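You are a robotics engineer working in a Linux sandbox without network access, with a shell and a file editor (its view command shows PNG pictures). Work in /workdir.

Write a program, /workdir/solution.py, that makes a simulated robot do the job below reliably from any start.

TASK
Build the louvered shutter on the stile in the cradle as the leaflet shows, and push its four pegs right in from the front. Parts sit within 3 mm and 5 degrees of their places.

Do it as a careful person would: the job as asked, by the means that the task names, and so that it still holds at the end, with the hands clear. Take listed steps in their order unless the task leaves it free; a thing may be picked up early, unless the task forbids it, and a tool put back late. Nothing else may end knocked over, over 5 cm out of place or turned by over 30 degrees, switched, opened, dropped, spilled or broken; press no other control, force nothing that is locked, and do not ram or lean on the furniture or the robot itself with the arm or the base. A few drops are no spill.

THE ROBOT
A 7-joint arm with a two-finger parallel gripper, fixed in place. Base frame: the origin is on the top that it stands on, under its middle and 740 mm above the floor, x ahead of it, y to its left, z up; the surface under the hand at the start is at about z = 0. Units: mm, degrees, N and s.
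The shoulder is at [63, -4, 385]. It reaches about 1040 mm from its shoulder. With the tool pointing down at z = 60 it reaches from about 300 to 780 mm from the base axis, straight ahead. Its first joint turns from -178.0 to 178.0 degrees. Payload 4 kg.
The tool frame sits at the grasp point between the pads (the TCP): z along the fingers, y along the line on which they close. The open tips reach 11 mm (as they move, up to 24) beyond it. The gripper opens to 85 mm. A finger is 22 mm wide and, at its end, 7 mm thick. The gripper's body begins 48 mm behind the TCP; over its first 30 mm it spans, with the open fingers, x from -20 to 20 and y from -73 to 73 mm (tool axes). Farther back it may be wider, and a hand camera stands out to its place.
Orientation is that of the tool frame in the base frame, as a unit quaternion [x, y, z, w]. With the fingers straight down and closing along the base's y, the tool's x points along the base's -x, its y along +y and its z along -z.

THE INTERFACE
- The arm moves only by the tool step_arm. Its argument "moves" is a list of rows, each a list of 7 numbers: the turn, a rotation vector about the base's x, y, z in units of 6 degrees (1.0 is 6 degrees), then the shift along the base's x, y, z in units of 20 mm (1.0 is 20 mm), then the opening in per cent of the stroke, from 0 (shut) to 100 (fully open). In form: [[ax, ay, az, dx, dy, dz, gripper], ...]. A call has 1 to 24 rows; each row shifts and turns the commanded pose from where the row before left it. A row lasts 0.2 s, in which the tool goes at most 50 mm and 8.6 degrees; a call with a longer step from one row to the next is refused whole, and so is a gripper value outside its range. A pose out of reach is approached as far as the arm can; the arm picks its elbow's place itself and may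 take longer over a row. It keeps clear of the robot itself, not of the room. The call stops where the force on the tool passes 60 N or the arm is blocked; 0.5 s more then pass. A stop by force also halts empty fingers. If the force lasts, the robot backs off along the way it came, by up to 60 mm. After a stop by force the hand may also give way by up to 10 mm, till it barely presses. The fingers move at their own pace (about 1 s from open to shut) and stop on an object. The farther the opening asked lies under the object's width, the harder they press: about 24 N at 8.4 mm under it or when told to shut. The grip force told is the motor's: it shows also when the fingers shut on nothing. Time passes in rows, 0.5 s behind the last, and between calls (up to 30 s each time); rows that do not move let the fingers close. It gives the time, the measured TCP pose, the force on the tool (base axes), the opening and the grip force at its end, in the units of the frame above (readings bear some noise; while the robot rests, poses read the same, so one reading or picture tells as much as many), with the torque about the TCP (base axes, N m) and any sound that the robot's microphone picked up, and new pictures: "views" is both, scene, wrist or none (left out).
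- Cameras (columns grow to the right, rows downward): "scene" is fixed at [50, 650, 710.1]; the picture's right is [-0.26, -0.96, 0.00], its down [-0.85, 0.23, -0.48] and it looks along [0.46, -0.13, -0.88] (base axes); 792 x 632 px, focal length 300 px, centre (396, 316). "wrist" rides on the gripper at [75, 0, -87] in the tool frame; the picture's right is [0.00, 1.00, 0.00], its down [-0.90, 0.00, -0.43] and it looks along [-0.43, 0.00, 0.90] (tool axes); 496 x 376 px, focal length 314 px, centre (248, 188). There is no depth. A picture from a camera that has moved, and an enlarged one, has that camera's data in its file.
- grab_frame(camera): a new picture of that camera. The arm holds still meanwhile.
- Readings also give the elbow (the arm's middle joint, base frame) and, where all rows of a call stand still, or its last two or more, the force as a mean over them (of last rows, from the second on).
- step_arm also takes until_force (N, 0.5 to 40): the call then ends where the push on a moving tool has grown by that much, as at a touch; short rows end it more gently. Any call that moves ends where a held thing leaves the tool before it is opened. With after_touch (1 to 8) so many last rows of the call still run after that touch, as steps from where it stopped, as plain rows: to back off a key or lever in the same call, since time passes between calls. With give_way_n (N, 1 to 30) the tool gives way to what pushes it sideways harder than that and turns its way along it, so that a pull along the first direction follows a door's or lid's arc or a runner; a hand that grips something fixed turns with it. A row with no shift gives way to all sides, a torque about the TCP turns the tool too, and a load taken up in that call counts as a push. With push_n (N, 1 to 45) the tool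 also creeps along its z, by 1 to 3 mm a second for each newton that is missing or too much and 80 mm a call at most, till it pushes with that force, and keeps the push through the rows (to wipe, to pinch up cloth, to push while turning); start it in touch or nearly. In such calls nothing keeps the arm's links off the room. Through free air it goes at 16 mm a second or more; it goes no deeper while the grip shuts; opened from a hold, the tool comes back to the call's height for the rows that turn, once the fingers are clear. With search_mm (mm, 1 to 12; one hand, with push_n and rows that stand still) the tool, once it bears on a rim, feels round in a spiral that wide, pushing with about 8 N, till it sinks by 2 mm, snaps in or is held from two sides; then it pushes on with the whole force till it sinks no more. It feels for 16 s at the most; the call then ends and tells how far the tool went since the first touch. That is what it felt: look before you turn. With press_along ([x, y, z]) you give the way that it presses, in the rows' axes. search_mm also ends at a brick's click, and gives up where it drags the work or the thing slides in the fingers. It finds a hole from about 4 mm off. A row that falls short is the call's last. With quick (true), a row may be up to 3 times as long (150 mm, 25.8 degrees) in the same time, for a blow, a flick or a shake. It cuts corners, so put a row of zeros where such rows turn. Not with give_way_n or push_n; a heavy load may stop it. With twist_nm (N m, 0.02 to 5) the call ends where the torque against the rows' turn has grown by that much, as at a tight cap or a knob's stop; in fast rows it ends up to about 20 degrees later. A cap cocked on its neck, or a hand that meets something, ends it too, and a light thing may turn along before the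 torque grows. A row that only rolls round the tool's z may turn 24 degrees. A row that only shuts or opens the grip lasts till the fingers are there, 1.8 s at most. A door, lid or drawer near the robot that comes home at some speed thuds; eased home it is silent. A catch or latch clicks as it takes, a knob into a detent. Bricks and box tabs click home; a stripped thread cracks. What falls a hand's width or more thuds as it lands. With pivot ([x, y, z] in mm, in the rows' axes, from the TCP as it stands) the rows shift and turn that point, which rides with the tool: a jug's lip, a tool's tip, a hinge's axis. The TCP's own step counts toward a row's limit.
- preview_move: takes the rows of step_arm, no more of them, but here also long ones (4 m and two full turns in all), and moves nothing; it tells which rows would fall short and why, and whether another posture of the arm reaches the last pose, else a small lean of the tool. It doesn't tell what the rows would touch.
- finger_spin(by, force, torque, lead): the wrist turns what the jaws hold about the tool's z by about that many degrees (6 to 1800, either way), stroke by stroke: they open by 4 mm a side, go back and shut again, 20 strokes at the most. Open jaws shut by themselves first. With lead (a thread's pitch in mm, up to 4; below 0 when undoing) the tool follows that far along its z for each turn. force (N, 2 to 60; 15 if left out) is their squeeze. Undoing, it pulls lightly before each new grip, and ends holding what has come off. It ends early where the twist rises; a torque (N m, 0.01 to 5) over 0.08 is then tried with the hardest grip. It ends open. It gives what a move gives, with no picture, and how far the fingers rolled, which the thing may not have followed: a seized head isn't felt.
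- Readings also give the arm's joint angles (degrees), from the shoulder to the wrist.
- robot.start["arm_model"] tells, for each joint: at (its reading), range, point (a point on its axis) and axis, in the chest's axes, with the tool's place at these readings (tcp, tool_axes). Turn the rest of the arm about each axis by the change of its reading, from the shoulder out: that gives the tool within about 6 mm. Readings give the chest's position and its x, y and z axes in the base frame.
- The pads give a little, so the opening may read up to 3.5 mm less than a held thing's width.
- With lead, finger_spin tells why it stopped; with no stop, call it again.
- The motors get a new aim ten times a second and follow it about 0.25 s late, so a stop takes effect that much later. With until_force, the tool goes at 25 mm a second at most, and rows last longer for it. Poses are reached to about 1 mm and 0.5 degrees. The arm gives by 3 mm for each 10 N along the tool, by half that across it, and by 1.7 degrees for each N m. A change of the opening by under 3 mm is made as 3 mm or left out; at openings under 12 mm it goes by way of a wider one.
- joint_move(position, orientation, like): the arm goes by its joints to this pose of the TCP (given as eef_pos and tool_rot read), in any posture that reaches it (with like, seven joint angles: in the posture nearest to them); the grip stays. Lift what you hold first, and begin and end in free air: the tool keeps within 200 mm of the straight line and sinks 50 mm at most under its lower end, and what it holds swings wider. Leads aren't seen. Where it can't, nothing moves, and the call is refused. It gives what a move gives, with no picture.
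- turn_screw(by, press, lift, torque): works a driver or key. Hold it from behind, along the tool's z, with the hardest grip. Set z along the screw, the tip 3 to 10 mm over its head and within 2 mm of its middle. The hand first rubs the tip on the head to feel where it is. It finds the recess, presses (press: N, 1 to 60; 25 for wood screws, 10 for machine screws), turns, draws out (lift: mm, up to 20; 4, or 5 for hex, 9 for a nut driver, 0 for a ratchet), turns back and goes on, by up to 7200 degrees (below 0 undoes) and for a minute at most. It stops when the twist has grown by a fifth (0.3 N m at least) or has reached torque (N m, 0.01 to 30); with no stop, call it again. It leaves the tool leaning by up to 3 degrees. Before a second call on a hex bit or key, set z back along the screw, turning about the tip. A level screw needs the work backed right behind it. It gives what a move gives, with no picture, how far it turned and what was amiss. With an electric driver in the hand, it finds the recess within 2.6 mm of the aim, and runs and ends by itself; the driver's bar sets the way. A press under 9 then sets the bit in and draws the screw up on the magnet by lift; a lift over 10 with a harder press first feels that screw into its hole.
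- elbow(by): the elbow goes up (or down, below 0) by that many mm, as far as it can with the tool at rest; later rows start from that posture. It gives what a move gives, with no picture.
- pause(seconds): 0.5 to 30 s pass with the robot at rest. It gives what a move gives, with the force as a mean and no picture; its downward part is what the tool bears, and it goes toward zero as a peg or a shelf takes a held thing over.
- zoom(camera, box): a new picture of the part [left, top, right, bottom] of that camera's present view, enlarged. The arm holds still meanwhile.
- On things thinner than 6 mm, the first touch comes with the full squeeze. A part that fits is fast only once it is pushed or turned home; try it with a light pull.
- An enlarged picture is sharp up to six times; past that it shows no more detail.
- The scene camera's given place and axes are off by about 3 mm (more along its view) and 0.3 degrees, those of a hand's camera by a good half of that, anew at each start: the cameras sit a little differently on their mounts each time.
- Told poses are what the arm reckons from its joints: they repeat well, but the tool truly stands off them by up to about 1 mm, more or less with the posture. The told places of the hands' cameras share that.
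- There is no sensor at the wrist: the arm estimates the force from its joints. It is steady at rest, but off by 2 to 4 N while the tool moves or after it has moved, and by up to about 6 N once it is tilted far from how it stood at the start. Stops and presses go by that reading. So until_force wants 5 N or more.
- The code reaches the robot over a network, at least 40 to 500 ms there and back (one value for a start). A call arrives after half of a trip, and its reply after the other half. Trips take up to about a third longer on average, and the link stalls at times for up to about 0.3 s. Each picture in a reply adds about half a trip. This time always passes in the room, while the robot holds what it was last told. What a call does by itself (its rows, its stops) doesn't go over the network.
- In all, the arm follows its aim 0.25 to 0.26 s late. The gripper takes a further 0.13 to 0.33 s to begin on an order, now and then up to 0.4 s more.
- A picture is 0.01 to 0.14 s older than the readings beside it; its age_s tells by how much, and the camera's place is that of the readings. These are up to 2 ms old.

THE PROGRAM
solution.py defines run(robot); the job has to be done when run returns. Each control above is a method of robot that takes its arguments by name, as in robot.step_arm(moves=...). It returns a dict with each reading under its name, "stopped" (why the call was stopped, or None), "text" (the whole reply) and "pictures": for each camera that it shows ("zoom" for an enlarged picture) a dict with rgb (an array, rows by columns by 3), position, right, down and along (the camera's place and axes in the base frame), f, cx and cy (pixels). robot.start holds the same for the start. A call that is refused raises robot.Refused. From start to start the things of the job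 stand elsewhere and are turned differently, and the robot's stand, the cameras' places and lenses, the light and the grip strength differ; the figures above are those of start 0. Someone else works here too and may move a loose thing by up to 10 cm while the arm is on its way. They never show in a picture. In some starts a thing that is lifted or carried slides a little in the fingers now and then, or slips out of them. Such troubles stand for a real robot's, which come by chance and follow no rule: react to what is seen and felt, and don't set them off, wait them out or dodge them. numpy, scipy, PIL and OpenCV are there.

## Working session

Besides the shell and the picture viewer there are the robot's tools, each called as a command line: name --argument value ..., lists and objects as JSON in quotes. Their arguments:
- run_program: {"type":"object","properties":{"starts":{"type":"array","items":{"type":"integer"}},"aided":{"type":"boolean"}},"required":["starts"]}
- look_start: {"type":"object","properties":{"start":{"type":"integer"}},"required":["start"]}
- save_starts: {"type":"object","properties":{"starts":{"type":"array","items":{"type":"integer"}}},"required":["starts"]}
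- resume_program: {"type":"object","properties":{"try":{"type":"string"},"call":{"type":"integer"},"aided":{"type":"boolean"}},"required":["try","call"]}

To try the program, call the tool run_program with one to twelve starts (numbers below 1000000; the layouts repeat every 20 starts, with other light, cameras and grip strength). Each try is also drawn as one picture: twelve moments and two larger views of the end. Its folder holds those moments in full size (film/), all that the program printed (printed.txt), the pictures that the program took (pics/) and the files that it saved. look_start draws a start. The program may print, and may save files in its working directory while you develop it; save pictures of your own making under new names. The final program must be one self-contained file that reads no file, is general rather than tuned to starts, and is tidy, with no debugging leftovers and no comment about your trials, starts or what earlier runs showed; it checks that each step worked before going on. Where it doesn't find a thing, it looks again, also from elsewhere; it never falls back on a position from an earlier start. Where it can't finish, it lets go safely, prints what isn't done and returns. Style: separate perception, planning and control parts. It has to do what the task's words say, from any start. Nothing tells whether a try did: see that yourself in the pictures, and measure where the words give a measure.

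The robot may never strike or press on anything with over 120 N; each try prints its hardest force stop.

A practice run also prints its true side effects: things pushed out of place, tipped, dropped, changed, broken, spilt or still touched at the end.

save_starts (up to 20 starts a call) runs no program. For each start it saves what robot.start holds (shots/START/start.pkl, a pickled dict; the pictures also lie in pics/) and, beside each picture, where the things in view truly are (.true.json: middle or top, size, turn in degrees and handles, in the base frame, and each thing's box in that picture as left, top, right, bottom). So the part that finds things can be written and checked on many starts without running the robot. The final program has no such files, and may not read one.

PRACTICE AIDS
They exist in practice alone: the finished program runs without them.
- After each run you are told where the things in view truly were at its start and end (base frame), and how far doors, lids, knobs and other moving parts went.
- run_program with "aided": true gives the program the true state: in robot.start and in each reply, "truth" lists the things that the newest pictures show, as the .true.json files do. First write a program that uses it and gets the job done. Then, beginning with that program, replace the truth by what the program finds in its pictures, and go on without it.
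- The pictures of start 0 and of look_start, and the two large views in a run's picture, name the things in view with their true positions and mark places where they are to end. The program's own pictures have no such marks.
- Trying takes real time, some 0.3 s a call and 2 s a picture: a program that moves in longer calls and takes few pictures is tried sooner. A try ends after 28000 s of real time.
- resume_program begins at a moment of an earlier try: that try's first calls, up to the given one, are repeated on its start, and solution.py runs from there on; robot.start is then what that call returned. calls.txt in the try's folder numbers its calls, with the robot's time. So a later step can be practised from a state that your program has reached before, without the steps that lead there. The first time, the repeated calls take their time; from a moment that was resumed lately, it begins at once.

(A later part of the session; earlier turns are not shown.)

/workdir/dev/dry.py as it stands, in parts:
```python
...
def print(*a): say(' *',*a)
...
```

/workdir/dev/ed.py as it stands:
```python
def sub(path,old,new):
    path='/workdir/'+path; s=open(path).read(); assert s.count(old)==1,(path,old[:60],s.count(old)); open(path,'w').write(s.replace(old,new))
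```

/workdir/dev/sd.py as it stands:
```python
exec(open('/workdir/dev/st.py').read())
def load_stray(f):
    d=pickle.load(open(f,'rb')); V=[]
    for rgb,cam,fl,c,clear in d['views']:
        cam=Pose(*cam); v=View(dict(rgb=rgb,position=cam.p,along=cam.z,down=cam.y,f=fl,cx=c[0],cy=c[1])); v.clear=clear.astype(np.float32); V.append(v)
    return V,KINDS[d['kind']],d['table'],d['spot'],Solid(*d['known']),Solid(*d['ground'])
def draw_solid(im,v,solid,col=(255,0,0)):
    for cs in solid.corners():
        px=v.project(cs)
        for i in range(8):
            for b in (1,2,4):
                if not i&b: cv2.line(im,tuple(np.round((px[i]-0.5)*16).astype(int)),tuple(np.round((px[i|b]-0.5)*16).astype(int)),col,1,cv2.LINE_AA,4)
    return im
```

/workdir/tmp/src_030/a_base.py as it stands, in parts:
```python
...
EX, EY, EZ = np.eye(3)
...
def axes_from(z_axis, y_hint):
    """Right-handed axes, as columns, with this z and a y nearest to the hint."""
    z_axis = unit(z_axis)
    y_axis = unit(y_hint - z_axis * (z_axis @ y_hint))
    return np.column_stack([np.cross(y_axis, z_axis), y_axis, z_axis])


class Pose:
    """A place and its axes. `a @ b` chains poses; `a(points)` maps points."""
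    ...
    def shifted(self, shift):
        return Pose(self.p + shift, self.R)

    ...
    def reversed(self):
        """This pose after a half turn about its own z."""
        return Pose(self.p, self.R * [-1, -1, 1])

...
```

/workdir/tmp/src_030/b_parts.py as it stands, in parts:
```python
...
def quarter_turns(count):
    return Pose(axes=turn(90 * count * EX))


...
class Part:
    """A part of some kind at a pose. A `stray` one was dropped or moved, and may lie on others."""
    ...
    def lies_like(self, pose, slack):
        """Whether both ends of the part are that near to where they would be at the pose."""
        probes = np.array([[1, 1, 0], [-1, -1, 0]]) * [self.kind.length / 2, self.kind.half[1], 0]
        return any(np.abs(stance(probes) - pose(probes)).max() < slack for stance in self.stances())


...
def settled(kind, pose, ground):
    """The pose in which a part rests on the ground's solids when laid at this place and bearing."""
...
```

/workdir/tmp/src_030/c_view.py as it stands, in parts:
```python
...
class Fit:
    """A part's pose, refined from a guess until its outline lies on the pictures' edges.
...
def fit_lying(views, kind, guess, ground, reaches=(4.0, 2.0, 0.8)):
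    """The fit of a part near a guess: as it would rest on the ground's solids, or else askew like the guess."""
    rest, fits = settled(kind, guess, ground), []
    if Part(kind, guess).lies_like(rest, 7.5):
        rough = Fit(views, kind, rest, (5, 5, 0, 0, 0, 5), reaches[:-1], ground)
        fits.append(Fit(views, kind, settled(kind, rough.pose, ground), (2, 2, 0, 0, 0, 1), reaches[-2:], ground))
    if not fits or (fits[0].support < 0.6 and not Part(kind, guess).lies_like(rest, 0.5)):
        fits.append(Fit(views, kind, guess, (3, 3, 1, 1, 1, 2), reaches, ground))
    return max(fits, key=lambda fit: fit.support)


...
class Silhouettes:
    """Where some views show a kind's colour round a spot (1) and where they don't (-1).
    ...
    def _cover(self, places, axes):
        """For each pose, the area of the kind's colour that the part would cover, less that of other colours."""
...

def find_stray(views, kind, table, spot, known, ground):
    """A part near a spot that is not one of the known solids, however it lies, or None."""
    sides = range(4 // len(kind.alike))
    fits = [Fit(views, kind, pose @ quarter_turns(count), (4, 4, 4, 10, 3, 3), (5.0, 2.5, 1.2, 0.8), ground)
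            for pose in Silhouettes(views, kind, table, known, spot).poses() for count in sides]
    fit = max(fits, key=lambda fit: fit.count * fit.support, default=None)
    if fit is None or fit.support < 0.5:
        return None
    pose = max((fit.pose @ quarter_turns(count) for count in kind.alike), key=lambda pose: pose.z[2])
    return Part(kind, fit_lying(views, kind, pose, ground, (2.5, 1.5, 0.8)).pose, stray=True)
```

```bash
cd /workdir && cp -r src tmp/src_031 && cat > /tmp/e6.py <<'E'
exec(open('/workdir/dev/ed.py').read())
s=open('/workdir/src/c_view.py').read(); i=s.index('def find_stray(')
open('/workdir/src/c_view.py','w').write(s[:i]+'''def find_stray(views, kind, table, spot, known, ground):
    """A part near a spot that is not one of the known solids, however it lies, or None."""
    silhouettes = Silhouettes(views, kind, table, known, spot)

    def best_fit(guesses):
        fits = [Fit(views, kind, guess, (4, 4, 4, 10, 3, 3), (5.0, 2.5, 1.2, 0.8), ground) for guess in guesses]
        covers = silhouettes.cover(*(np.array(values) for values in zip(*((fit.pose.p, fit.pose.R) for fit in fits))))
        return max((fit for fit, cover in zip(fits, covers) if cover >= min(0.5 * covers.max(), covers.max())),
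                   key=lambda fit: fit.count * fit.support * (1 + fit.end_support))

    poses = silhouettes.poses()
    if not poses:
        return None
    poses += [Pose(pose.p, axes_from(np.cross(pose.x, np.cross(EZ, pose.x)), np.cross(EZ, pose.x))) for pose in poses]
    fit = best_fit(pose @ quarter_turns(count) for pose in poses for count in range(4 // len(kind.alike)))
    for _ in range(2):
        pose = max((fit.pose @ quarter_turns(count) for count in kind.alike), key=lambda pose: pose.z[2])
        beside = [pose.shifted(shift * pose.y) for shift in np.linspace(-1, 1, 7) * kind.half[1]]
        fit = best_fit(beside + [settled(kind, guess, ground) for guess in beside]
                       + [pose.shifted(shift * pose.x) for shift in np.linspace(-1, 1, 12) * kind.length / 7])
    if fit.support < 0.5:
        return None
    pose = max((fit.pose @ quarter_turns(count) for count in kind.alike), key=lambda pose: pose.z[2])
    return Part(kind, fit_lying(views, kind, pose, ground, (2.5, 1.5, 0.8)).pose, stray=True)


''')
s=open('/workdir/src/c_view.py').read().replace('_cover(','cover('); open('/workdir/src/c_view.py','w').write(s)
sub('src/c_view.py','''    if not fits or (fits[0].support < 0.6 and not Part(kind, guess).lies_like(rest, 0.5)):
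        fits.append(Fit(views, kind, guess, (3, 3, 1, 1, 1, 2), reaches, ground))
    return max(fits, key=lambda fit: fit.support)
''','''    if not fits or (fits[0].support < 0.9 and not Part(kind, guess).lies_like(rest, 0.5)):
        fits.append(Fit(views, kind, guess, (3, 3, 1, 1, 1, 2), reaches, ground))
    return fits[-1] if fits[-1].support > fits[0].support + 0.06 else fits[0]
''')
E
python3 /tmp/e6.py; grep -n "def axes_from" -A6 src/a_base.py; cat > dev/sall.py <<'E'
# usage: sall.py part(0/1) : old vs new find_stray on the saved cases
exec(open('/workdir/dev/sd.py').read())
old={}; src=open('/workdir/tmp/src_031/c_view.py').read(); G=dict(globals()); exec(src,G)
files=sorted(f for f in glob.glob('/workdir/runs/0*/stray*.pkl') if f.split('/')[3][:3]>='024')[int(sys.argv[1])::2]
def q(V,r,ground):
    if not r: return 'None'.ljust(52)
    f=Fit(V,r.kind,r.pose,(.01,.01,.01,.01,.01,.01),(0.8,),ground); return '%s s%d roll%3.0f %.2f %.2f %4d'%(r.pose.p.round().astype(int),r.side,np.degrees(np.arcsin(abs((r.pose@quarter_turns(r.side)).y[2]))),f.support,f.end_support,f.count)
n=0
for f in files:
    try: V,kind,table,spot,known,ground=load_stray(f)
    except Exception as e: continue
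    a=G['find_stray'](V,kind,table,spot,known,ground); t=time.time(); b=find_stray(V,kind,table,spot,known,ground); t=time.time()-t; n+=1
    if bool(a)!=bool(b) or (a and not (a.lies_like(b.pose,1.5) or Part(kind,a.pose.reversed()).lies_like(b.pose,1.5) or np.linalg.norm(a.pose.p-b.pose.p)<1)):
        print(f[14:-4],kind.name[:5],q(V,a,ground),'|',q(V,b,ground),'%.0fs'%t,flush=True)
print(n,'cases')
E
export OMP_NUM_THREADS=1; python3 dev/sall.py 0 > tmp/s0.txt 2>&1 & python3 dev/sall.py 1 > tmp/s1.txt 2>&1; wait; sort tmp/s0.txt tmp/s1.txt
```

```text
59:def axes_from(z_axis, y_hint):
60-    """Right-handed axes, as columns, with this z and a y nearest to the hint."""
61-    z_axis = unit(z_axis)
62-    y_axis = unit(y_hint - z_axis * (z_axis @ y_hint))
63-    return np.column_stack([np.cross(y_axis, z_axis), y_axis, z_axis])
64-
65-
Still running in the background as job /tmp/bash_jobs.1000/9690ee5ac421 (pid 8557).
```

```bash
cd /workdir; cat /tmp/bash_jobs.1000/9690ee5ac421/rc 2>/dev/null; wc -l tmp/s0.txt tmp/s1.txt; cat tmp/s0.txt tmp/s1.txt | cut -c1-260 | head -120; wc -l src/*.py
```

```text
  24 tmp/s0.txt
  19 tmp/s1.txt
  43 total
026_start16/stray64 slat [442 -24  21] s0 roll 34 0.63 0.46  147 | [432 -27  17] s0 roll  0 0.87 0.96  197 3s
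026_start4/stray654 slat [451 -67  11] s0 roll 35 0.83 0.54  293 | [450 -67   9] s0 roll 23 0.91 0.92  323 2s
026_start4/stray686 slat [452 -67  11] s0 roll 35 0.87 0.58  304 | [451 -68   8] s0 roll 22 0.91 0.89  326 2s
026_start7/stray1017 peg [254 297   8] s0 roll  0 0.61 0.63  161 | [254 297   6] s0 roll  2 0.79 0.68  180 3s
026_start7/stray537 upper [ 158 -219   17] s0 roll  1 0.70 0.12  542 | [ 141 -212   17] s0 roll  2 0.95 0.89  711 6s
026_start7/stray853 peg [254 297   8] s0 roll  0 0.73 0.73  192 | [254 297   6] s0 roll  3 0.79 0.67  173 3s
026_start7/stray946 peg [254 297   8] s0 roll  0 0.73 0.70  189 | [254 297   7] s0 roll  2 0.79 0.67  187 3s
026_start7/stray993 peg [254 297   8] s0 roll  0 0.71 0.75  184 | [254 297   7] s0 roll  3 0.78 0.70  193 3s
030_start30/stray416 slat [409 137  11] s0 roll 35 0.85 0.57  300 | [409 137   9] s0 roll 22 0.93 0.88  334 3s
031_start38/stray352 slat [ 499 -160    6] s0 roll 13 0.74 0.74  254 | [ 499 -160    9] s0 roll 25 0.95 1.00  329 3s
031_start38/stray364 slat [ 523 -188   16] s0 roll 18 0.50 0.63  138 | [ 521 -183   16] s0 roll 24 0.90 0.80  237 3s
031_start39/stray429 slat [ 199 -306    9] s0 roll 21 0.69 0.74  234 | [ 199 -306   10] s0 roll 29 0.94 0.85  316 2s
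031_start40/stray231 slat [400 152  15] s3 roll  3 0.57 0.41  164 | [397 142  15] s0 roll  0 0.89 0.94  307 2s
031_start40/stray56 slat None                                                 | [393 178  15] s0 roll  0 0.90 0.93  323 2s
031_start40/stray68 slat [396 142  18] s0 roll  9 0.75 0.53  257 | [396 141  17] s0 roll 12 0.88 0.65  280 3s
031_start42/stray431 slat [475 515  15] s0 roll  0 0.78 0.97  273 | [475 514  17] s0 roll  9 0.84 0.88  301 2s
031_start42/stray583 upper [ 356 -127   24] s0 roll 11 0.82 0.51  615 | [ 356 -128   15] s3 roll  0 0.92 0.92  749 11s
031_start42/stray641 upper [ 345 -133   25] s0 roll 11 0.75 0.14  555 | [ 356 -131   24] s0 roll 11 0.85 0.51  634 6s
031_start42/stray952 upper [ 365 -165   14] s3 roll  0 0.70 0.28  580 | [ 358 -165   15] s3 roll  0 0.91 0.92  771 6s
031_start46/stray286 slat [ 223 -398    3] s0 roll  0 0.83 0.85  295 | [ 223 -398    5] s0 roll 10 0.90 0.71  312 5s
031_start46/stray718 peg None                                                 | [576 292   7] s0 roll  0 0.92 0.86  207 4s
031_start49/stray296 slat [ 435 -101   24] s0 roll 23 0.85 0.59  299 | [ 435 -102   22] s0 roll 12 0.83 0.94  287 5s
031_start49/stray487 slat [476 146   3] s0 roll  0 0.86 0.91  300 | [476 146   5] s0 roll 11 0.93 0.78  332 4s
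031_start49/stray515 slat [472 151   3] s0 roll  0 0.88 0.97  311 | [472 151   5] s0 roll 11 0.94 0.82  336 5s
026_start4/stray670 slat [451 -67  11] s0 roll 35 0.87 0.60  305 | [450 -68   8] s0 roll 23 0.91 0.91  327 2s
026_start7/stray568 upper [ 158 -219   18] s0 roll  0 0.69 0.10  537 | [ 141 -213   18] s0 roll  0 0.97 0.94  748 4s
026_start7/stray69 slat [318 463  18] s0 roll 15 0.84 0.53  247 | [319 463  15] s0 roll  0 0.86 0.93  255 3s
026_start7/stray829 peg [254 297   8] s0 roll  0 0.61 0.71  162 | [254 297   7] s0 roll  4 0.76 0.65  175 3s
030_start30/stray399 slat [408 136  12] s0 roll 36 0.85 0.54  298 | [407 136   9] s0 roll 23 0.93 0.85  332 3s
031_start38/stray358 slat [ 533 -214   12] s0 roll  8 0.64 0.71  227 | [ 534 -215   15] s0 roll 22 0.80 0.54  280 3s
031_start40/stray150 slat [394 172  10] s0 roll  6 0.54 0.63  169 | [393 178  15] s0 roll  0 0.91 0.96  318 3s
031_start40/stray206 slat [396 149  13] s0 roll 26 0.81 0.64  236 | [396 149  15] s0 roll  0 0.85 0.94  259 2s
031_start40/stray62 slat [395 163  13] s0 roll  3 0.56 0.84  187 | [394 177  13] s0 roll  2 0.92 0.89  302 3s
031_start42/stray1102 upper [ 357 -104   24] s0 roll 13 0.60 0.23  451 | [ 353 -105   15] s3 roll  1 0.92 0.90  747 4s
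031_start42/stray1164 upper [ 354 -127   15] s3 roll  5 0.95 0.90  627 | [ 354 -128   15] s1 roll  0 0.92 0.93  778 4s
031_start42/stray143 upper [ 208 -171   18] s0 roll  0 0.71 0.23  543 | [ 244 -167   18] s0 roll  0 0.86 0.71  657 4s
031_start42/stray552 upper [330 -67  22] s1 roll  3 0.56 0.12  475 | [335 -55  22] s3 roll  3 0.87 0.90  738 4s
031_start42/stray743 upper [ 365 -135   14] s1 roll  2 0.70 0.23  557 | [ 355 -136   15] s1 roll  0 0.97 0.91  785 6s
031_start42/stray858 upper [ 366 -121   25] s0 roll 12 0.76 0.20  568 | [ 354 -122   25] s0 roll 12 0.84 0.43  613 7s
031_start42/stray922 upper [ 337 -112   15] s3 roll 12 0.77 0.67  567 | [ 337 -115   15] s3 roll  0 0.85 0.87  684 7s
031_start46/stray64 slat [596 -50  15] s0 roll 10 0.69 0.85  154 | [595 -51  15] s0 roll  3 0.82 0.93  186 5s
031_start49/stray1273 upper [ 364 -153   16] s3 roll  1 0.71 0.15  574 | [ 357 -153   15] s3 roll  0 0.98 0.92  795 9s
031_start49/stray533 slat [472 158   3] s0 roll  0 0.86 0.92  301 | [472 158   5] s0 roll 11 0.94 0.82  337 5s
   228 src/a_base.py
   208 src/b_parts.py
   428 src/c_view.py
   332 src/k_kin.py
   368 src/l_grips.py
   141 src/m_arm.py
   136 src/n_look.py
   129 src/p_hand.py
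   264 src/r_job.py
  2234 total
```

```bash
cd /workdir; cat src/l_grips.py
```

```text
class Grip:
    """A way to hold a part, as the tool's pose in the part's frame.

    The fingers close across the part, `along` its x, with their tips a `gap` above its underside.
    The tool leans from straight down toward that x, and the camera is on that side unless
    `flipped`. A `skew` turns all this about the vertical, and the part follows as the fingers
    close. They come in wider than the part by the `slack`. The part lies with that `side` up.
    """

    def __init__(self, kind, along, lean, gap, flipped=False, skew=0.0, slack=14.0, cost=0.0, side=0):
        _, half_width, half_height = kind.half[[0, 2, 1]] if side % 2 else kind.half
        self.width, self.height, self.side, self.cost = 2 * half_width, 2 * half_height, side, cost
        self.opening = self.width / cos(skew) + 22 * abs(sin(skew)) + slack
        axes = leaning(EX, lean) * ([-1, -1, 1] if flipped else 1)
        pads = np.array([along, 0, gap - half_height + 11 * (cos(lean) + abs(sin(lean)))])
        closed = Pose(pads - (tip_reach(self.width) - 11) * axes[:, 2], axes)
        self.closed, self.pose = quarter_turns(side) @ closed, quarter_turns(side) @ closed.turned(skew * EZ, pads)


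BOTH = (False, True)
RELEASE_SLACK = 5.0
COMB_OFFSET = UPPER_STILE.half[1] + SLAT.half[1] * sin(SLOT_ANGLE) + SLAT.half[2] * cos(SLOT_ANGLE)


def lengthwise_peg_grip(aside, lean, flipped):
    """A peg taken between the back of its head and its tip."""
    grip = Grip(Kind("peg", 4, [0], centred(8, 23, 8), Outline(), None), aside, lean, 2.0, flipped, slack=12,
                cost=0.8 + abs(lean) / 40 + abs(aside) / 10)
    grip.pose = grip.closed = Pose(12 * EX, turn(90 * EZ)) @ grip.pose
    return grip


def rolled_slat_grip(along, gap, slack, roll, flipped):
    """A slat that lies with one long edge raised, taken with the fingers upright."""
    grip = Grip(SLAT, along, 0, gap, flipped, slack=slack, cost=3 + (gap - slack) / 10)
    grip.pose = grip.closed = Pose(axes=turn(roll * EX)) @ grip.pose
    return grip


# Grips by which a part is only carried to a better place.
CARRYING_GRIPS = {
    RAIL: [Grip(RAIL, along, lean, 4.0, skew=skew, cost=abs(skew) / 10 + abs(along) / 80 + abs(lean) / 60)
           for along, lean in ((0, 0), (0, -25), (0, 25), (-20, 45), (-45, 62)) for skew in (0, 14, -14, 28, -28)],
    SLAT: [Grip(SLAT, along, lean, gap, flipped, slack=8, cost=(gap + 5) / 8 + abs(along) / 200 + abs(lean) / 20)
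           for along in (-33, -43, -53, -63) for lean in (0, 20, -20) for gap in (-5, 1.3) for flipped in BOTH],
    PEG: [Grip(PEG, along, lean, 2.0, flipped, slack=12, cost=abs(lean) / 40 + abs(along) / 10)
          for along in (0, 6, 11, -6) for lean in (0, 15, -15, 30, -30) for flipped in BOTH]
    + [lengthwise_peg_grip(aside, lean, flipped)
       for aside in (0, 5, -5) for lean in (0, 15, -15, 30, -30) for flipped in BOTH],
    UPPER_STILE: [Grip(UPPER_STILE, 0, lean, 8.0, skew=skew, cost=abs(skew) / 10)
                  for lean in (0, 28, -28, 45) for skew in (0, 20, -20)],
}

AWKWARD_GRIPS = {
    RAIL: [Grip(RAIL, along, lean, gap, flipped, cost=1 + gap / 20 + abs(lean) / 60)
           for along in (0, -35) for lean in (0, 25, -25, 50, -50) for gap in (4, 14) for flipped in BOTH],
    SLAT: [Grip(SLAT, along, lean, gap, flipped, slack=8, cost=1 + (gap + 5) / 16 + abs(lean) / 60)
           for along in (0, -20, -40, -60) for lean in (0, 25, -25, 50, -50) for gap in (-3, 1.3) for flipped in BOTH]
    + [rolled_slat_grip(along, gap, slack, roll, flipped) for along in range(-60, 1, 15)
       for gap, slack in ((-5, 8), (-2.5, 8), (-2.5, 3.6)) for roll in (20, -20) for flipped in BOTH]
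    + [Grip(SLAT, along, 0, 1.8, slack=3.6, cost=2) for along in range(-60, 1, 15)],
    PEG: [Grip(PEG, along, lean, gap, flipped, slack=8, cost=1 + gap / 10 + abs(lean) / 40)
          for along in (0, 8, -8) for lean in (0, 25, -25, 45, -45) for gap in (2, 8) for flipped in BOTH],
    UPPER_STILE: [Grip(UPPER_STILE, along, lean, 20.0, flipped, cost=1 + abs(along) / 20)
                  for along in (0, -20) for lean in (0, 28, -28, 50, -50) for flipped in BOTH],
}

# The few of all these that tell whether a place on the table is a good one.
PLAIN_GRIPS = {RAIL: CARRYING_GRIPS[RAIL][:15:5], UPPER_STILE: CARRYING_GRIPS[UPPER_STILE][::3],
               SLAT: CARRYING_GRIPS[SLAT][26:36:4] + AWKWARD_GRIPS[SLAT][-5::2],
               PEG: CARRYING_GRIPS[PEG][:6:2] + CARRYING_GRIPS[PEG][40:46:2]}

# Shallow grips by which a part that lies on the wrong side is tipped onto the next.
TURNING_GRIPS = {
    kind: [Grip(kind, 0, lean, 2 * kind.half[2 - side % 2] - 13, side=side, cost=abs(lean) / 30)
           for side in (1, 2, 3) for lean in (0, 25, -25, 45, -45)] for kind in CARRYING_GRIPS}

# Grips by which a part can be put in its seat, with the camera looking at its leading end.
RAIL_GRIPS = [Grip(RAIL, along, lean, 4.0, cost=abs(lean - 55) / 40)
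              for along, lean in ((-35, 55), (-10, 45), (-35, 65), (5, 35))]
SLAT_GRIPS = [Grip(SLAT, along, 65, gap, slack=12, cost=cost)
              for along, gap, cost in ((-53, -6.6, 0), (-69, -6.6, 1.5), (-69, -9.6, 1.6), (-70, -12.6, 1.7))]
STILE_GRIPS = [Grip(UPPER_STILE, 0, lean, 12.0, cost=abs(lean) / 40) for lean in (0, 15, -15, 28, -28)]
PEG_GRIPS = [Grip(PEG, 5.5 - 11 * (cos(lean) + sin(lean)), lean, 2.0, True, slack=12, cost=lean / 60)
             for lean in (10, 20, 25, 30)]


def standing(stile, x, height, facing):
    """The pose of a part that stands on the stile, x down, with its upper face toward a bearing."""
    return stile @ Pose([x, 0, height], axes_from(heading(facing), heading(facing + 90)))


def rail_seats(stile, mortise):
    return [standing(stile, MORTISE_X[mortise], 18 + RAIL.half[0], facing) for facing in (-90, 90)]


def slat_seat(stile, slot):
    return standing(stile, SLOT_X[slot], 18 - SLOT_DEPTH + SLAT.half[0], SLOT_ANGLE - 90)


def stile_seats(stile):
    seat = stile.shifted((36 + 2 * RAIL.half[0]) * EZ)
    return [seat, seat.reversed()]


PEG_HOLES = list(itertools.product((LOWER_STILE, UPPER_STILE), range(2)))


def peg_seat(stile, mortise):
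    """A peg's pose when it is right in a hole of this stile."""
    height = (PEG_HOLE_DEPTH - 18) * (1 if stile.kind is UPPER_STILE else -1)
    return stile.pose @ Pose([MORTISE_X[mortise], -15 - PEG.half[0], height], turn(90 * EZ))


class Pick:
    """A part, the stance of it that a grip refers to, and that grip.

    At `hover` the hand waits and looks, above anything that may lie on the table.
    """

    def __init__(self, part, stance, grip, cost):
        self.part, self.stance, self.grip, self.cost = part, stance, grip, cost
        self.tool = stance @ grip.pose
        lowest = self.tool(hand_skin(round(grip.opening)))[:, 2].min()
        up = EZ - self.tool.y * self.tool.y[2]
        self.hover = self.tool.shifted(max(35.0, 52.0 - lowest) * up / max(up[2], 0.3))


class Handling:
    """Chooses parts, grips, and places to lay a part down so as to grip it anew."""

    LEAST_ROOM = 0.7

    def __init__(self, planner):
        self.planner, self.world, self.kinematics = planner, planner.world, planner.kinematics
        self.failures = []

    def penalty(self, tool):
        """The added cost of a tool pose at which taking or touching a part has failed before."""
        marks = 25 * np.eye(3)
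        count = sum(np.abs(failure(marks) - tool(marks)).max() < 8 for failure in self.failures)
        return count ** 2 if count < 3 else np.inf

    def pick(self, part, stance, grip, obstacles):
        """The pick with its cost, which is infinite if it can't be made."""
        pick = Pick(part, stance, grip, np.inf)
        if pick.tool.z[2] > -0.2 or abs(pick.tool.y[2]) > 0.7:
            return pick
        joints, cost = self.kinematics.posture(pick.tool)
        if joints is None or self.planner.link_clearance(joints, obstacles) < 15:
            return pick
        room = min(self.planner.hand_clearance(pick.tool, gap, obstacles) for gap in (grip.opening, grip.width))
        if room > self.LEAST_ROOM:
            pick.cost = (max(cost, self.planner.cost(pick.hover, grip.opening, obstacles, 5.0))
                         + grip.cost + 1 / room + self.penalty(pick.tool))
        return pick

    def picks(self, parts, grips, without=()):
        """All ways to take one of these parts by one of these grips, easiest first."""
        picks = []
        for part in parts:
            obstacles = self.world.solid(part, *without)
            picks += [self.pick(part, stance, grip, obstacles) for stance in part.stances() for grip in grips]
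        return sorted((pick for pick in picks if np.isfinite(pick.cost)), key=lambda pick: pick.cost)

    def way_out(self, pick, held):
        """The tool's poses for lifting a gripped part, which is first drawn out from under the stand's plate."""
        obstacles, low = self.world.solid(pick.part), pick.tool.shifted(10 * EZ)
        points, width = pick.tool(held.pose(held.kind.skin)), pick.grip.width
        for length, angle in itertools.product(range(0, 141, 10), range(0, 360, 15)):
            shift = length * heading(angle)
            if UNDER_STAND.distance(points * [1, 1, 0] + shift).min() > 18 and (not length or all(
                    np.isfinite(self.planner.cost(low.shifted(share * shift), width, obstacles, 1.0, held=held))
                    for share in (0.25, 0.5, 0.75, 1))):
                return [low, low.shifted(shift)][:length] + [pick.hover.shifted(10 * EZ + shift)]
        return [pick.hover.shifted(10 * EZ)]

    def seat_cost(self, tool, opening, stops):
        """How awkward the tool's pose at a seat is, or the worst of its `stops(tool)` on the way there."""
        obstacles = self.world.solid()
        return max(self.planner.cost(pose, opening, obstacles, 2.0) for pose in (tool, *stops(tool)))

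    def usable(self, grips, seats, stops):
        """Those grips by which a part can be put in one of its seats, easiest first."""
        costs = [grip.cost + min(self.seat_cost(seat @ grip.pose, grip.opening, stops) for seat in seats)
                 for grip in grips]
        if not np.isfinite(min(costs)):
            raise Setback("its place is out of reach")
        return [grips[i] for i in np.argsort(costs) if costs[i] < min(costs) + 1.5]

    def rail_sightings(self, tool):
        """Where the tool goes, from its pose at the upper stile's seat, for a look at each rail's top."""
        stile, sightings = self.world.stile, []
        tool = tool.shifted(42 * EZ - 50 * stile.y)
        lens = tool @ LENS
        seen = lens.p + lens.z * (stile_seats(stile)[0].p[2] - lens.p[2]) / lens.z[2]
        for x in MORTISE_X:
            way = (x - stile.local(seen)[0]) * stile.x
            tools = [tool.shifted(way - less * unit(way)) for less in (0, 20, 40, 60)]
            costs = [self.kinematics.posture(pose)[1] + 0.2 * index for index, pose in enumerate(tools)]
            sightings.append(tools[np.argmin(costs)])
        return sightings

    def comb_slide(self):
        """The shift along the shutter that keeps the upper stile's end off the robot while it combs from behind."""
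        stile = self.world.stile
        points = stile(UPPER_STILE.skin + 45 * EY) - self.kinematics.shoulder
        return max((shift * stile.x for shift in (0, 20, -20, 42, -42)),
                   key=lambda shift: min(100, np.linalg.norm((points + shift)[:, :2], axis=1).min()))

    def slat_release(self, stile, slot, grip_pose):
        """Where to let go of a slat, as deep and upright as the rails and its neighbours allow, and the cost."""
        seat = slat_seat(stile, slot)
        firm, yielding = (sum([part.solid for part in self.world.built if (part.kind is SLAT) == soft], Solid())
                          for soft in BOTH)
        choices = []
        for short, tilt in ((0, 0), (3, 0), (3, 1.5), (3, -1.5), (5, 2.5), (5, -2.5)):
            pose = seat.shifted(short * EZ).turned(tilt * seat.z, seat((SLAT.half[0] - 9) * EX))
            room, give = (self.planner.hand_clearance(pose @ grip_pose, SLAT.width + RELEASE_SLACK, solid)
                          for solid in (firm, yielding))
            choices.append((0.3 * (short + abs(tilt)) + 1.5 * max(0, 3 - room) + 0.5 * max(0, 2 - give), pose))
        return min(choices, key=lambda choice: choice[0])

    def slat_grip(self, slot):
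        return min(SLAT_GRIPS, key=lambda grip: grip.cost + self.slat_release(self.world.stile, slot, grip.pose)[0])

    def peg_release(self, seat, grip_pose):
        """How far short of its seat a peg has to be let go, so that the hand keeps off the shutter."""
        shorts, obstacles = (0, 3, 6, 9, 12), self.world.solid()
        rooms = [self.planner.hand_clearance(seat.shifted(-short * seat.x) @ grip_pose, 21, obstacles) for short in shorts]
        return next((short for short, room in zip(shorts, rooms) if room > 1), shorts[-1])

    def _easiest(self, tools, opening, margin, without):
        obstacles = self.world.solid(*without)
        costs = [self.planner.cost(tool, opening, obstacles, margin) for tool in tools]
        if not np.isfinite(min(costs)):
            raise Setback("the peg is out of reach")
        return tools[np.argmin(costs)]

    def poke(self, seat):
        """The shut hand's pose when the edge of its fingertips touches the back of a seated peg."""
        edge = Pose([11, 0, -tip_reach(0)])
        tools = [seat @ Pose([PEG.half[0] - PEG_HEAD, 0, 0], grip.pose.R) @ edge for grip in PEG_GRIPS]
        return self._easiest(tools, 0, -1.0, ())

    def pinch(self, stile, mortise):
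        """The hand's pose for pinching an upper peg and its stile together."""
        spot = stile.pose @ Pose([MORTISE_X[mortise], -PEG_HEAD / 2, 0])
        tools = [side @ Grip(UPPER_STILE, 0, lean, 6.0).pose
                 for side in (spot, spot.reversed()) for lean in (0, 15, -15, 28, -28, 38, -38, 48, -48)]
        return self._easiest(tools, 85, 2.0, ())

    def next_parts(self, kind):
        """The parts of a kind that may be taken next: strays before others, and slats from the stage's end."""
        parts, stages = self.world.all_of(kind), self.world.all_of(UPPER_STILE)
        if any(part.stray for part in parts):
            return sorted((part for part in parts if part.stray), key=lambda part: -part.pose.p[2])[:1]
        return sorted(parts, key=lambda part: np.linalg.norm(part.pose.p - stages[0].pose.p)) if stages else parts

    def rests(self, part):
        """Poses in which the part could be laid down: slats across the upper stile, others on the table."""
        if part.kind is not SLAT or not self.world.all_of(UPPER_STILE):
            return self.table_rests(part)
        stage = self.world.all_of(UPPER_STILE)[0]
        top = stage.pose @ quarter_turns(stage.side) @ Pose(stage.kind.half[2 - stage.side % 2] * EZ)
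        return [top @ Pose([x, 0, SLAT.half[2]], turn(angle * EZ))
                for x in (0, 50, -50, 100, -100, 150, -150) for angle in (90, -90)]

    def table_rests(self, part):
        obstacles = self.world.solid(part) + UNDER_STAND.grown(25)
        spots = np.array([self.kinematics.shoulder * [1, 1, 0] + reach * heading(angle)
                          for reach in range(330, 721, 30) for angle in range(-90, 130, 4)])
        spots = spots[obstacles.distance(spots + 15 * EZ) > 14.9]
        footprint = np.unique(part.kind.solid.grown(4).skin(12.0) * [1, 1, 0], axis=0)
        rests = []
        for spot in sorted(spots, key=lambda spot: np.linalg.norm(spot - part.pose.p)):
            nearby = obstacles.near(spot, 250)
            for angle in range(0, 360, 30):
                rest = Pose(spot, turn((bearing(self.kinematics.outward(spot)) + angle) * EZ))
                if (self.world.overhang(rest(footprint)).max() < max(0, part.kind.length / 2 - 110)
                        and nearby.distance(rest(footprint) + 8 * EZ).min() > 7.9):
                    rests.append(rest.shifted(part.kind.half[2] * EZ))
        return rests[:400:1 + len(rests[:400]) // 100]

    def best_rest(self, part, firsts, grips):
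        """Of the first picks, the best to lay the part where one of the grips can take it, and that place."""
        obstacles = self.world.solid(part)
        onward = [min((self.pick(part, rest, grip, obstacles) for grip in grips), key=lambda pick: pick.cost)
                  for rest in self.rests(part)]
        onward = sorted((pick for pick in onward if np.isfinite(pick.cost)), key=lambda pick: pick.cost)[:8]
        choices = [(first.cost + second.cost + self.pick(part, rest, first.grip, obstacles).cost / 2, first, rest)
                   for first in firsts for second in onward for rest in Part(part.kind, second.stance).stances()]
        cost, first, rest = min(choices, key=lambda choice: choice[0], default=(np.inf, None, None))
        return (first, rest) if np.isfinite(cost) else None

    def transfer(self, parts, grips):
        """A pick and a place to lay the part from which it can be taken by one of the grips, or None."""
        kind = parts[0].kind
        for choice, ways in ((parts[:3], CARRYING_GRIPS), (parts[3:], CARRYING_GRIPS), (parts, AWKWARD_GRIPS)):
            picks = sorted(self.picks(choice, ways[kind]), key=lambda pick: pick.cost + 0.5 * parts.index(pick.part))
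            for part in dict.fromkeys(pick.part for pick in picks):
                plan = self.best_rest(part, [pick for pick in picks if pick.part is part][:6], grips)
                if plan:
                    return plan
        return None

    def turn_over(self, part):
        """A pick, and a tilted pose from which the part falls onto its next side when let go, or None."""
        picks = self.picks([part], TURNING_GRIPS[part.kind])[:4] if part.side else []
        obstacles, choices = self.world.solid(part), []
        for pick, rest in itertools.product(picks, self.table_rests(part) if picks else []):
            grip = pick.grip
            tilt = (np.degrees(np.arctan2(grip.width, grip.height)) + 11) * (1 if grip.side == 1 else -1)
            tilted = on_table(part.kind, rest @ Pose(axes=turn(tilt * EX)) @ quarter_turns(-grip.side))
            lowest = (tilted @ grip.closed)(hand_skin(round(grip.width + 8)))[:, 2].min()
            tilted = tilted.shifted(max(0, 2 - lowest) * EZ)
            cost = max(self.planner.cost(tilted.shifted(lift * EZ) @ grip.closed, grip.width + 8, obstacles, 1.0)
                       for lift in (0, 50))
            choices.append((pick.cost + cost + np.linalg.norm(rest.p - part.pose.p) / 300, pick, tilted))
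        cost, pick, tilted = min(choices, key=lambda choice: choice[0], default=(np.inf, None, None))
        return (pick, tilted) if np.isfinite(cost) else None

    def _touches(self, part, obstacles):
        """Poses in which the shut fingertips can press on top of a part, with their costs, easiest first."""
        tips = np.array([[x, y, tip_reach(0)] for x in (-11, 11) for y in (-7, 7)])
        across, choices = np.cross(EZ, unit(part.pose.x * [1, 1, 0])), []
        for aside in (0, 0.5, -0.5):
            spot = part.pose.p + aside * part.kind.half[1] * across
            spot[2] = part.solid.top_under(spot[None], 300.0)[0]
            for yaw, lean, roll in itertools.product(range(-75, 76, 15), (0, 15, 28, 45, 62), (0, 90, -90)):
                axes = leaning(turn(yaw * EZ) @ self.kinematics.outward(spot), lean) @ turn(roll * EZ)
                heights = tips @ axes[2]
                tool = Pose(spot - axes @ tips[heights < heights.min() + 1].mean(axis=0), axes)
                if spot[2] > 1 and (lean < 30 or not roll) and (lean or not roll):
                    cost = max(self.planner.cost(tool.shifted(lift * EZ), 0, obstacles, 1.5) for lift in (0, 50))
                    choices.append((cost + lean / 40 + abs(roll) / 200 + 2 * abs(aside) + self.penalty(tool), tool))
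        return sorted((choice for choice in choices if np.isfinite(choice[0])), key=lambda choice: choice[0])

    def _free_shifts(self, part, obstacles):
        """Level shifts that slide a part into nothing, shortest first."""
        footprint = np.unique(part.pose(part.kind.skin).round() * [1, 1, 0], axis=0) + 3 * EZ
        nearby, shifts = obstacles.near(part.pose.p, 550), []
        touching, brink = np.sum(nearby.distance(footprint) < 0), max(30, self.world.overhang(footprint).max() + 4)
        for way in (self.world.stile.R @ heading(angle) for angle in range(0, 360, 15)):
            for length in (5, 10, 16, 24, 34, 46, 60, 80, 100, 125, 150, 180, 210, 240, 270, 300):
                overlap = np.sum(nearby.distance(footprint + length * way) < 0)
                if overlap > 1.5 * touching + 2 or self.world.overhang(footprint + length * way).max() > brink:
                    break
                shifts += [] if overlap else [length * way]
        return sorted(shifts, key=np.linalg.norm)

    def drag(self, part):
        """A pose of the fingertips on a part, and a shift that takes it to where it can be gripped, or None."""
        kind, obstacles = part.kind, self.world.solid(part)
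        level = on_table(kind, Pose(part.pose.p, turn(bearing(part.pose.x) * EZ)) @ quarter_turns(-part.side))
        grips = TURNING_GRIPS[kind] if part.side else PLAIN_GRIPS[kind]
        touches, least, plan = self._touches(part, obstacles)[:40], np.inf, None
        for shift in self._free_shifts(part, obstacles) if touches else ():
            effort = np.linalg.norm(shift) / 150
            if effort + 1 > least:
                break
            picks = self.picks([Part(kind, level.shifted(shift))], grips, [part])
            path = [*np.linspace(shift, 0 * shift, 5)[:-1], shift + 50 * EZ]
            for _, tool in touches if picks and picks[0].cost + effort < least else ():
                if all(np.isfinite(self.planner.cost(tool.shifted(step), 0, obstacles, 1.5)) for step in path):
                    least, plan = picks[0].cost + effort, (tool, shift)
                    break
        return plan
```

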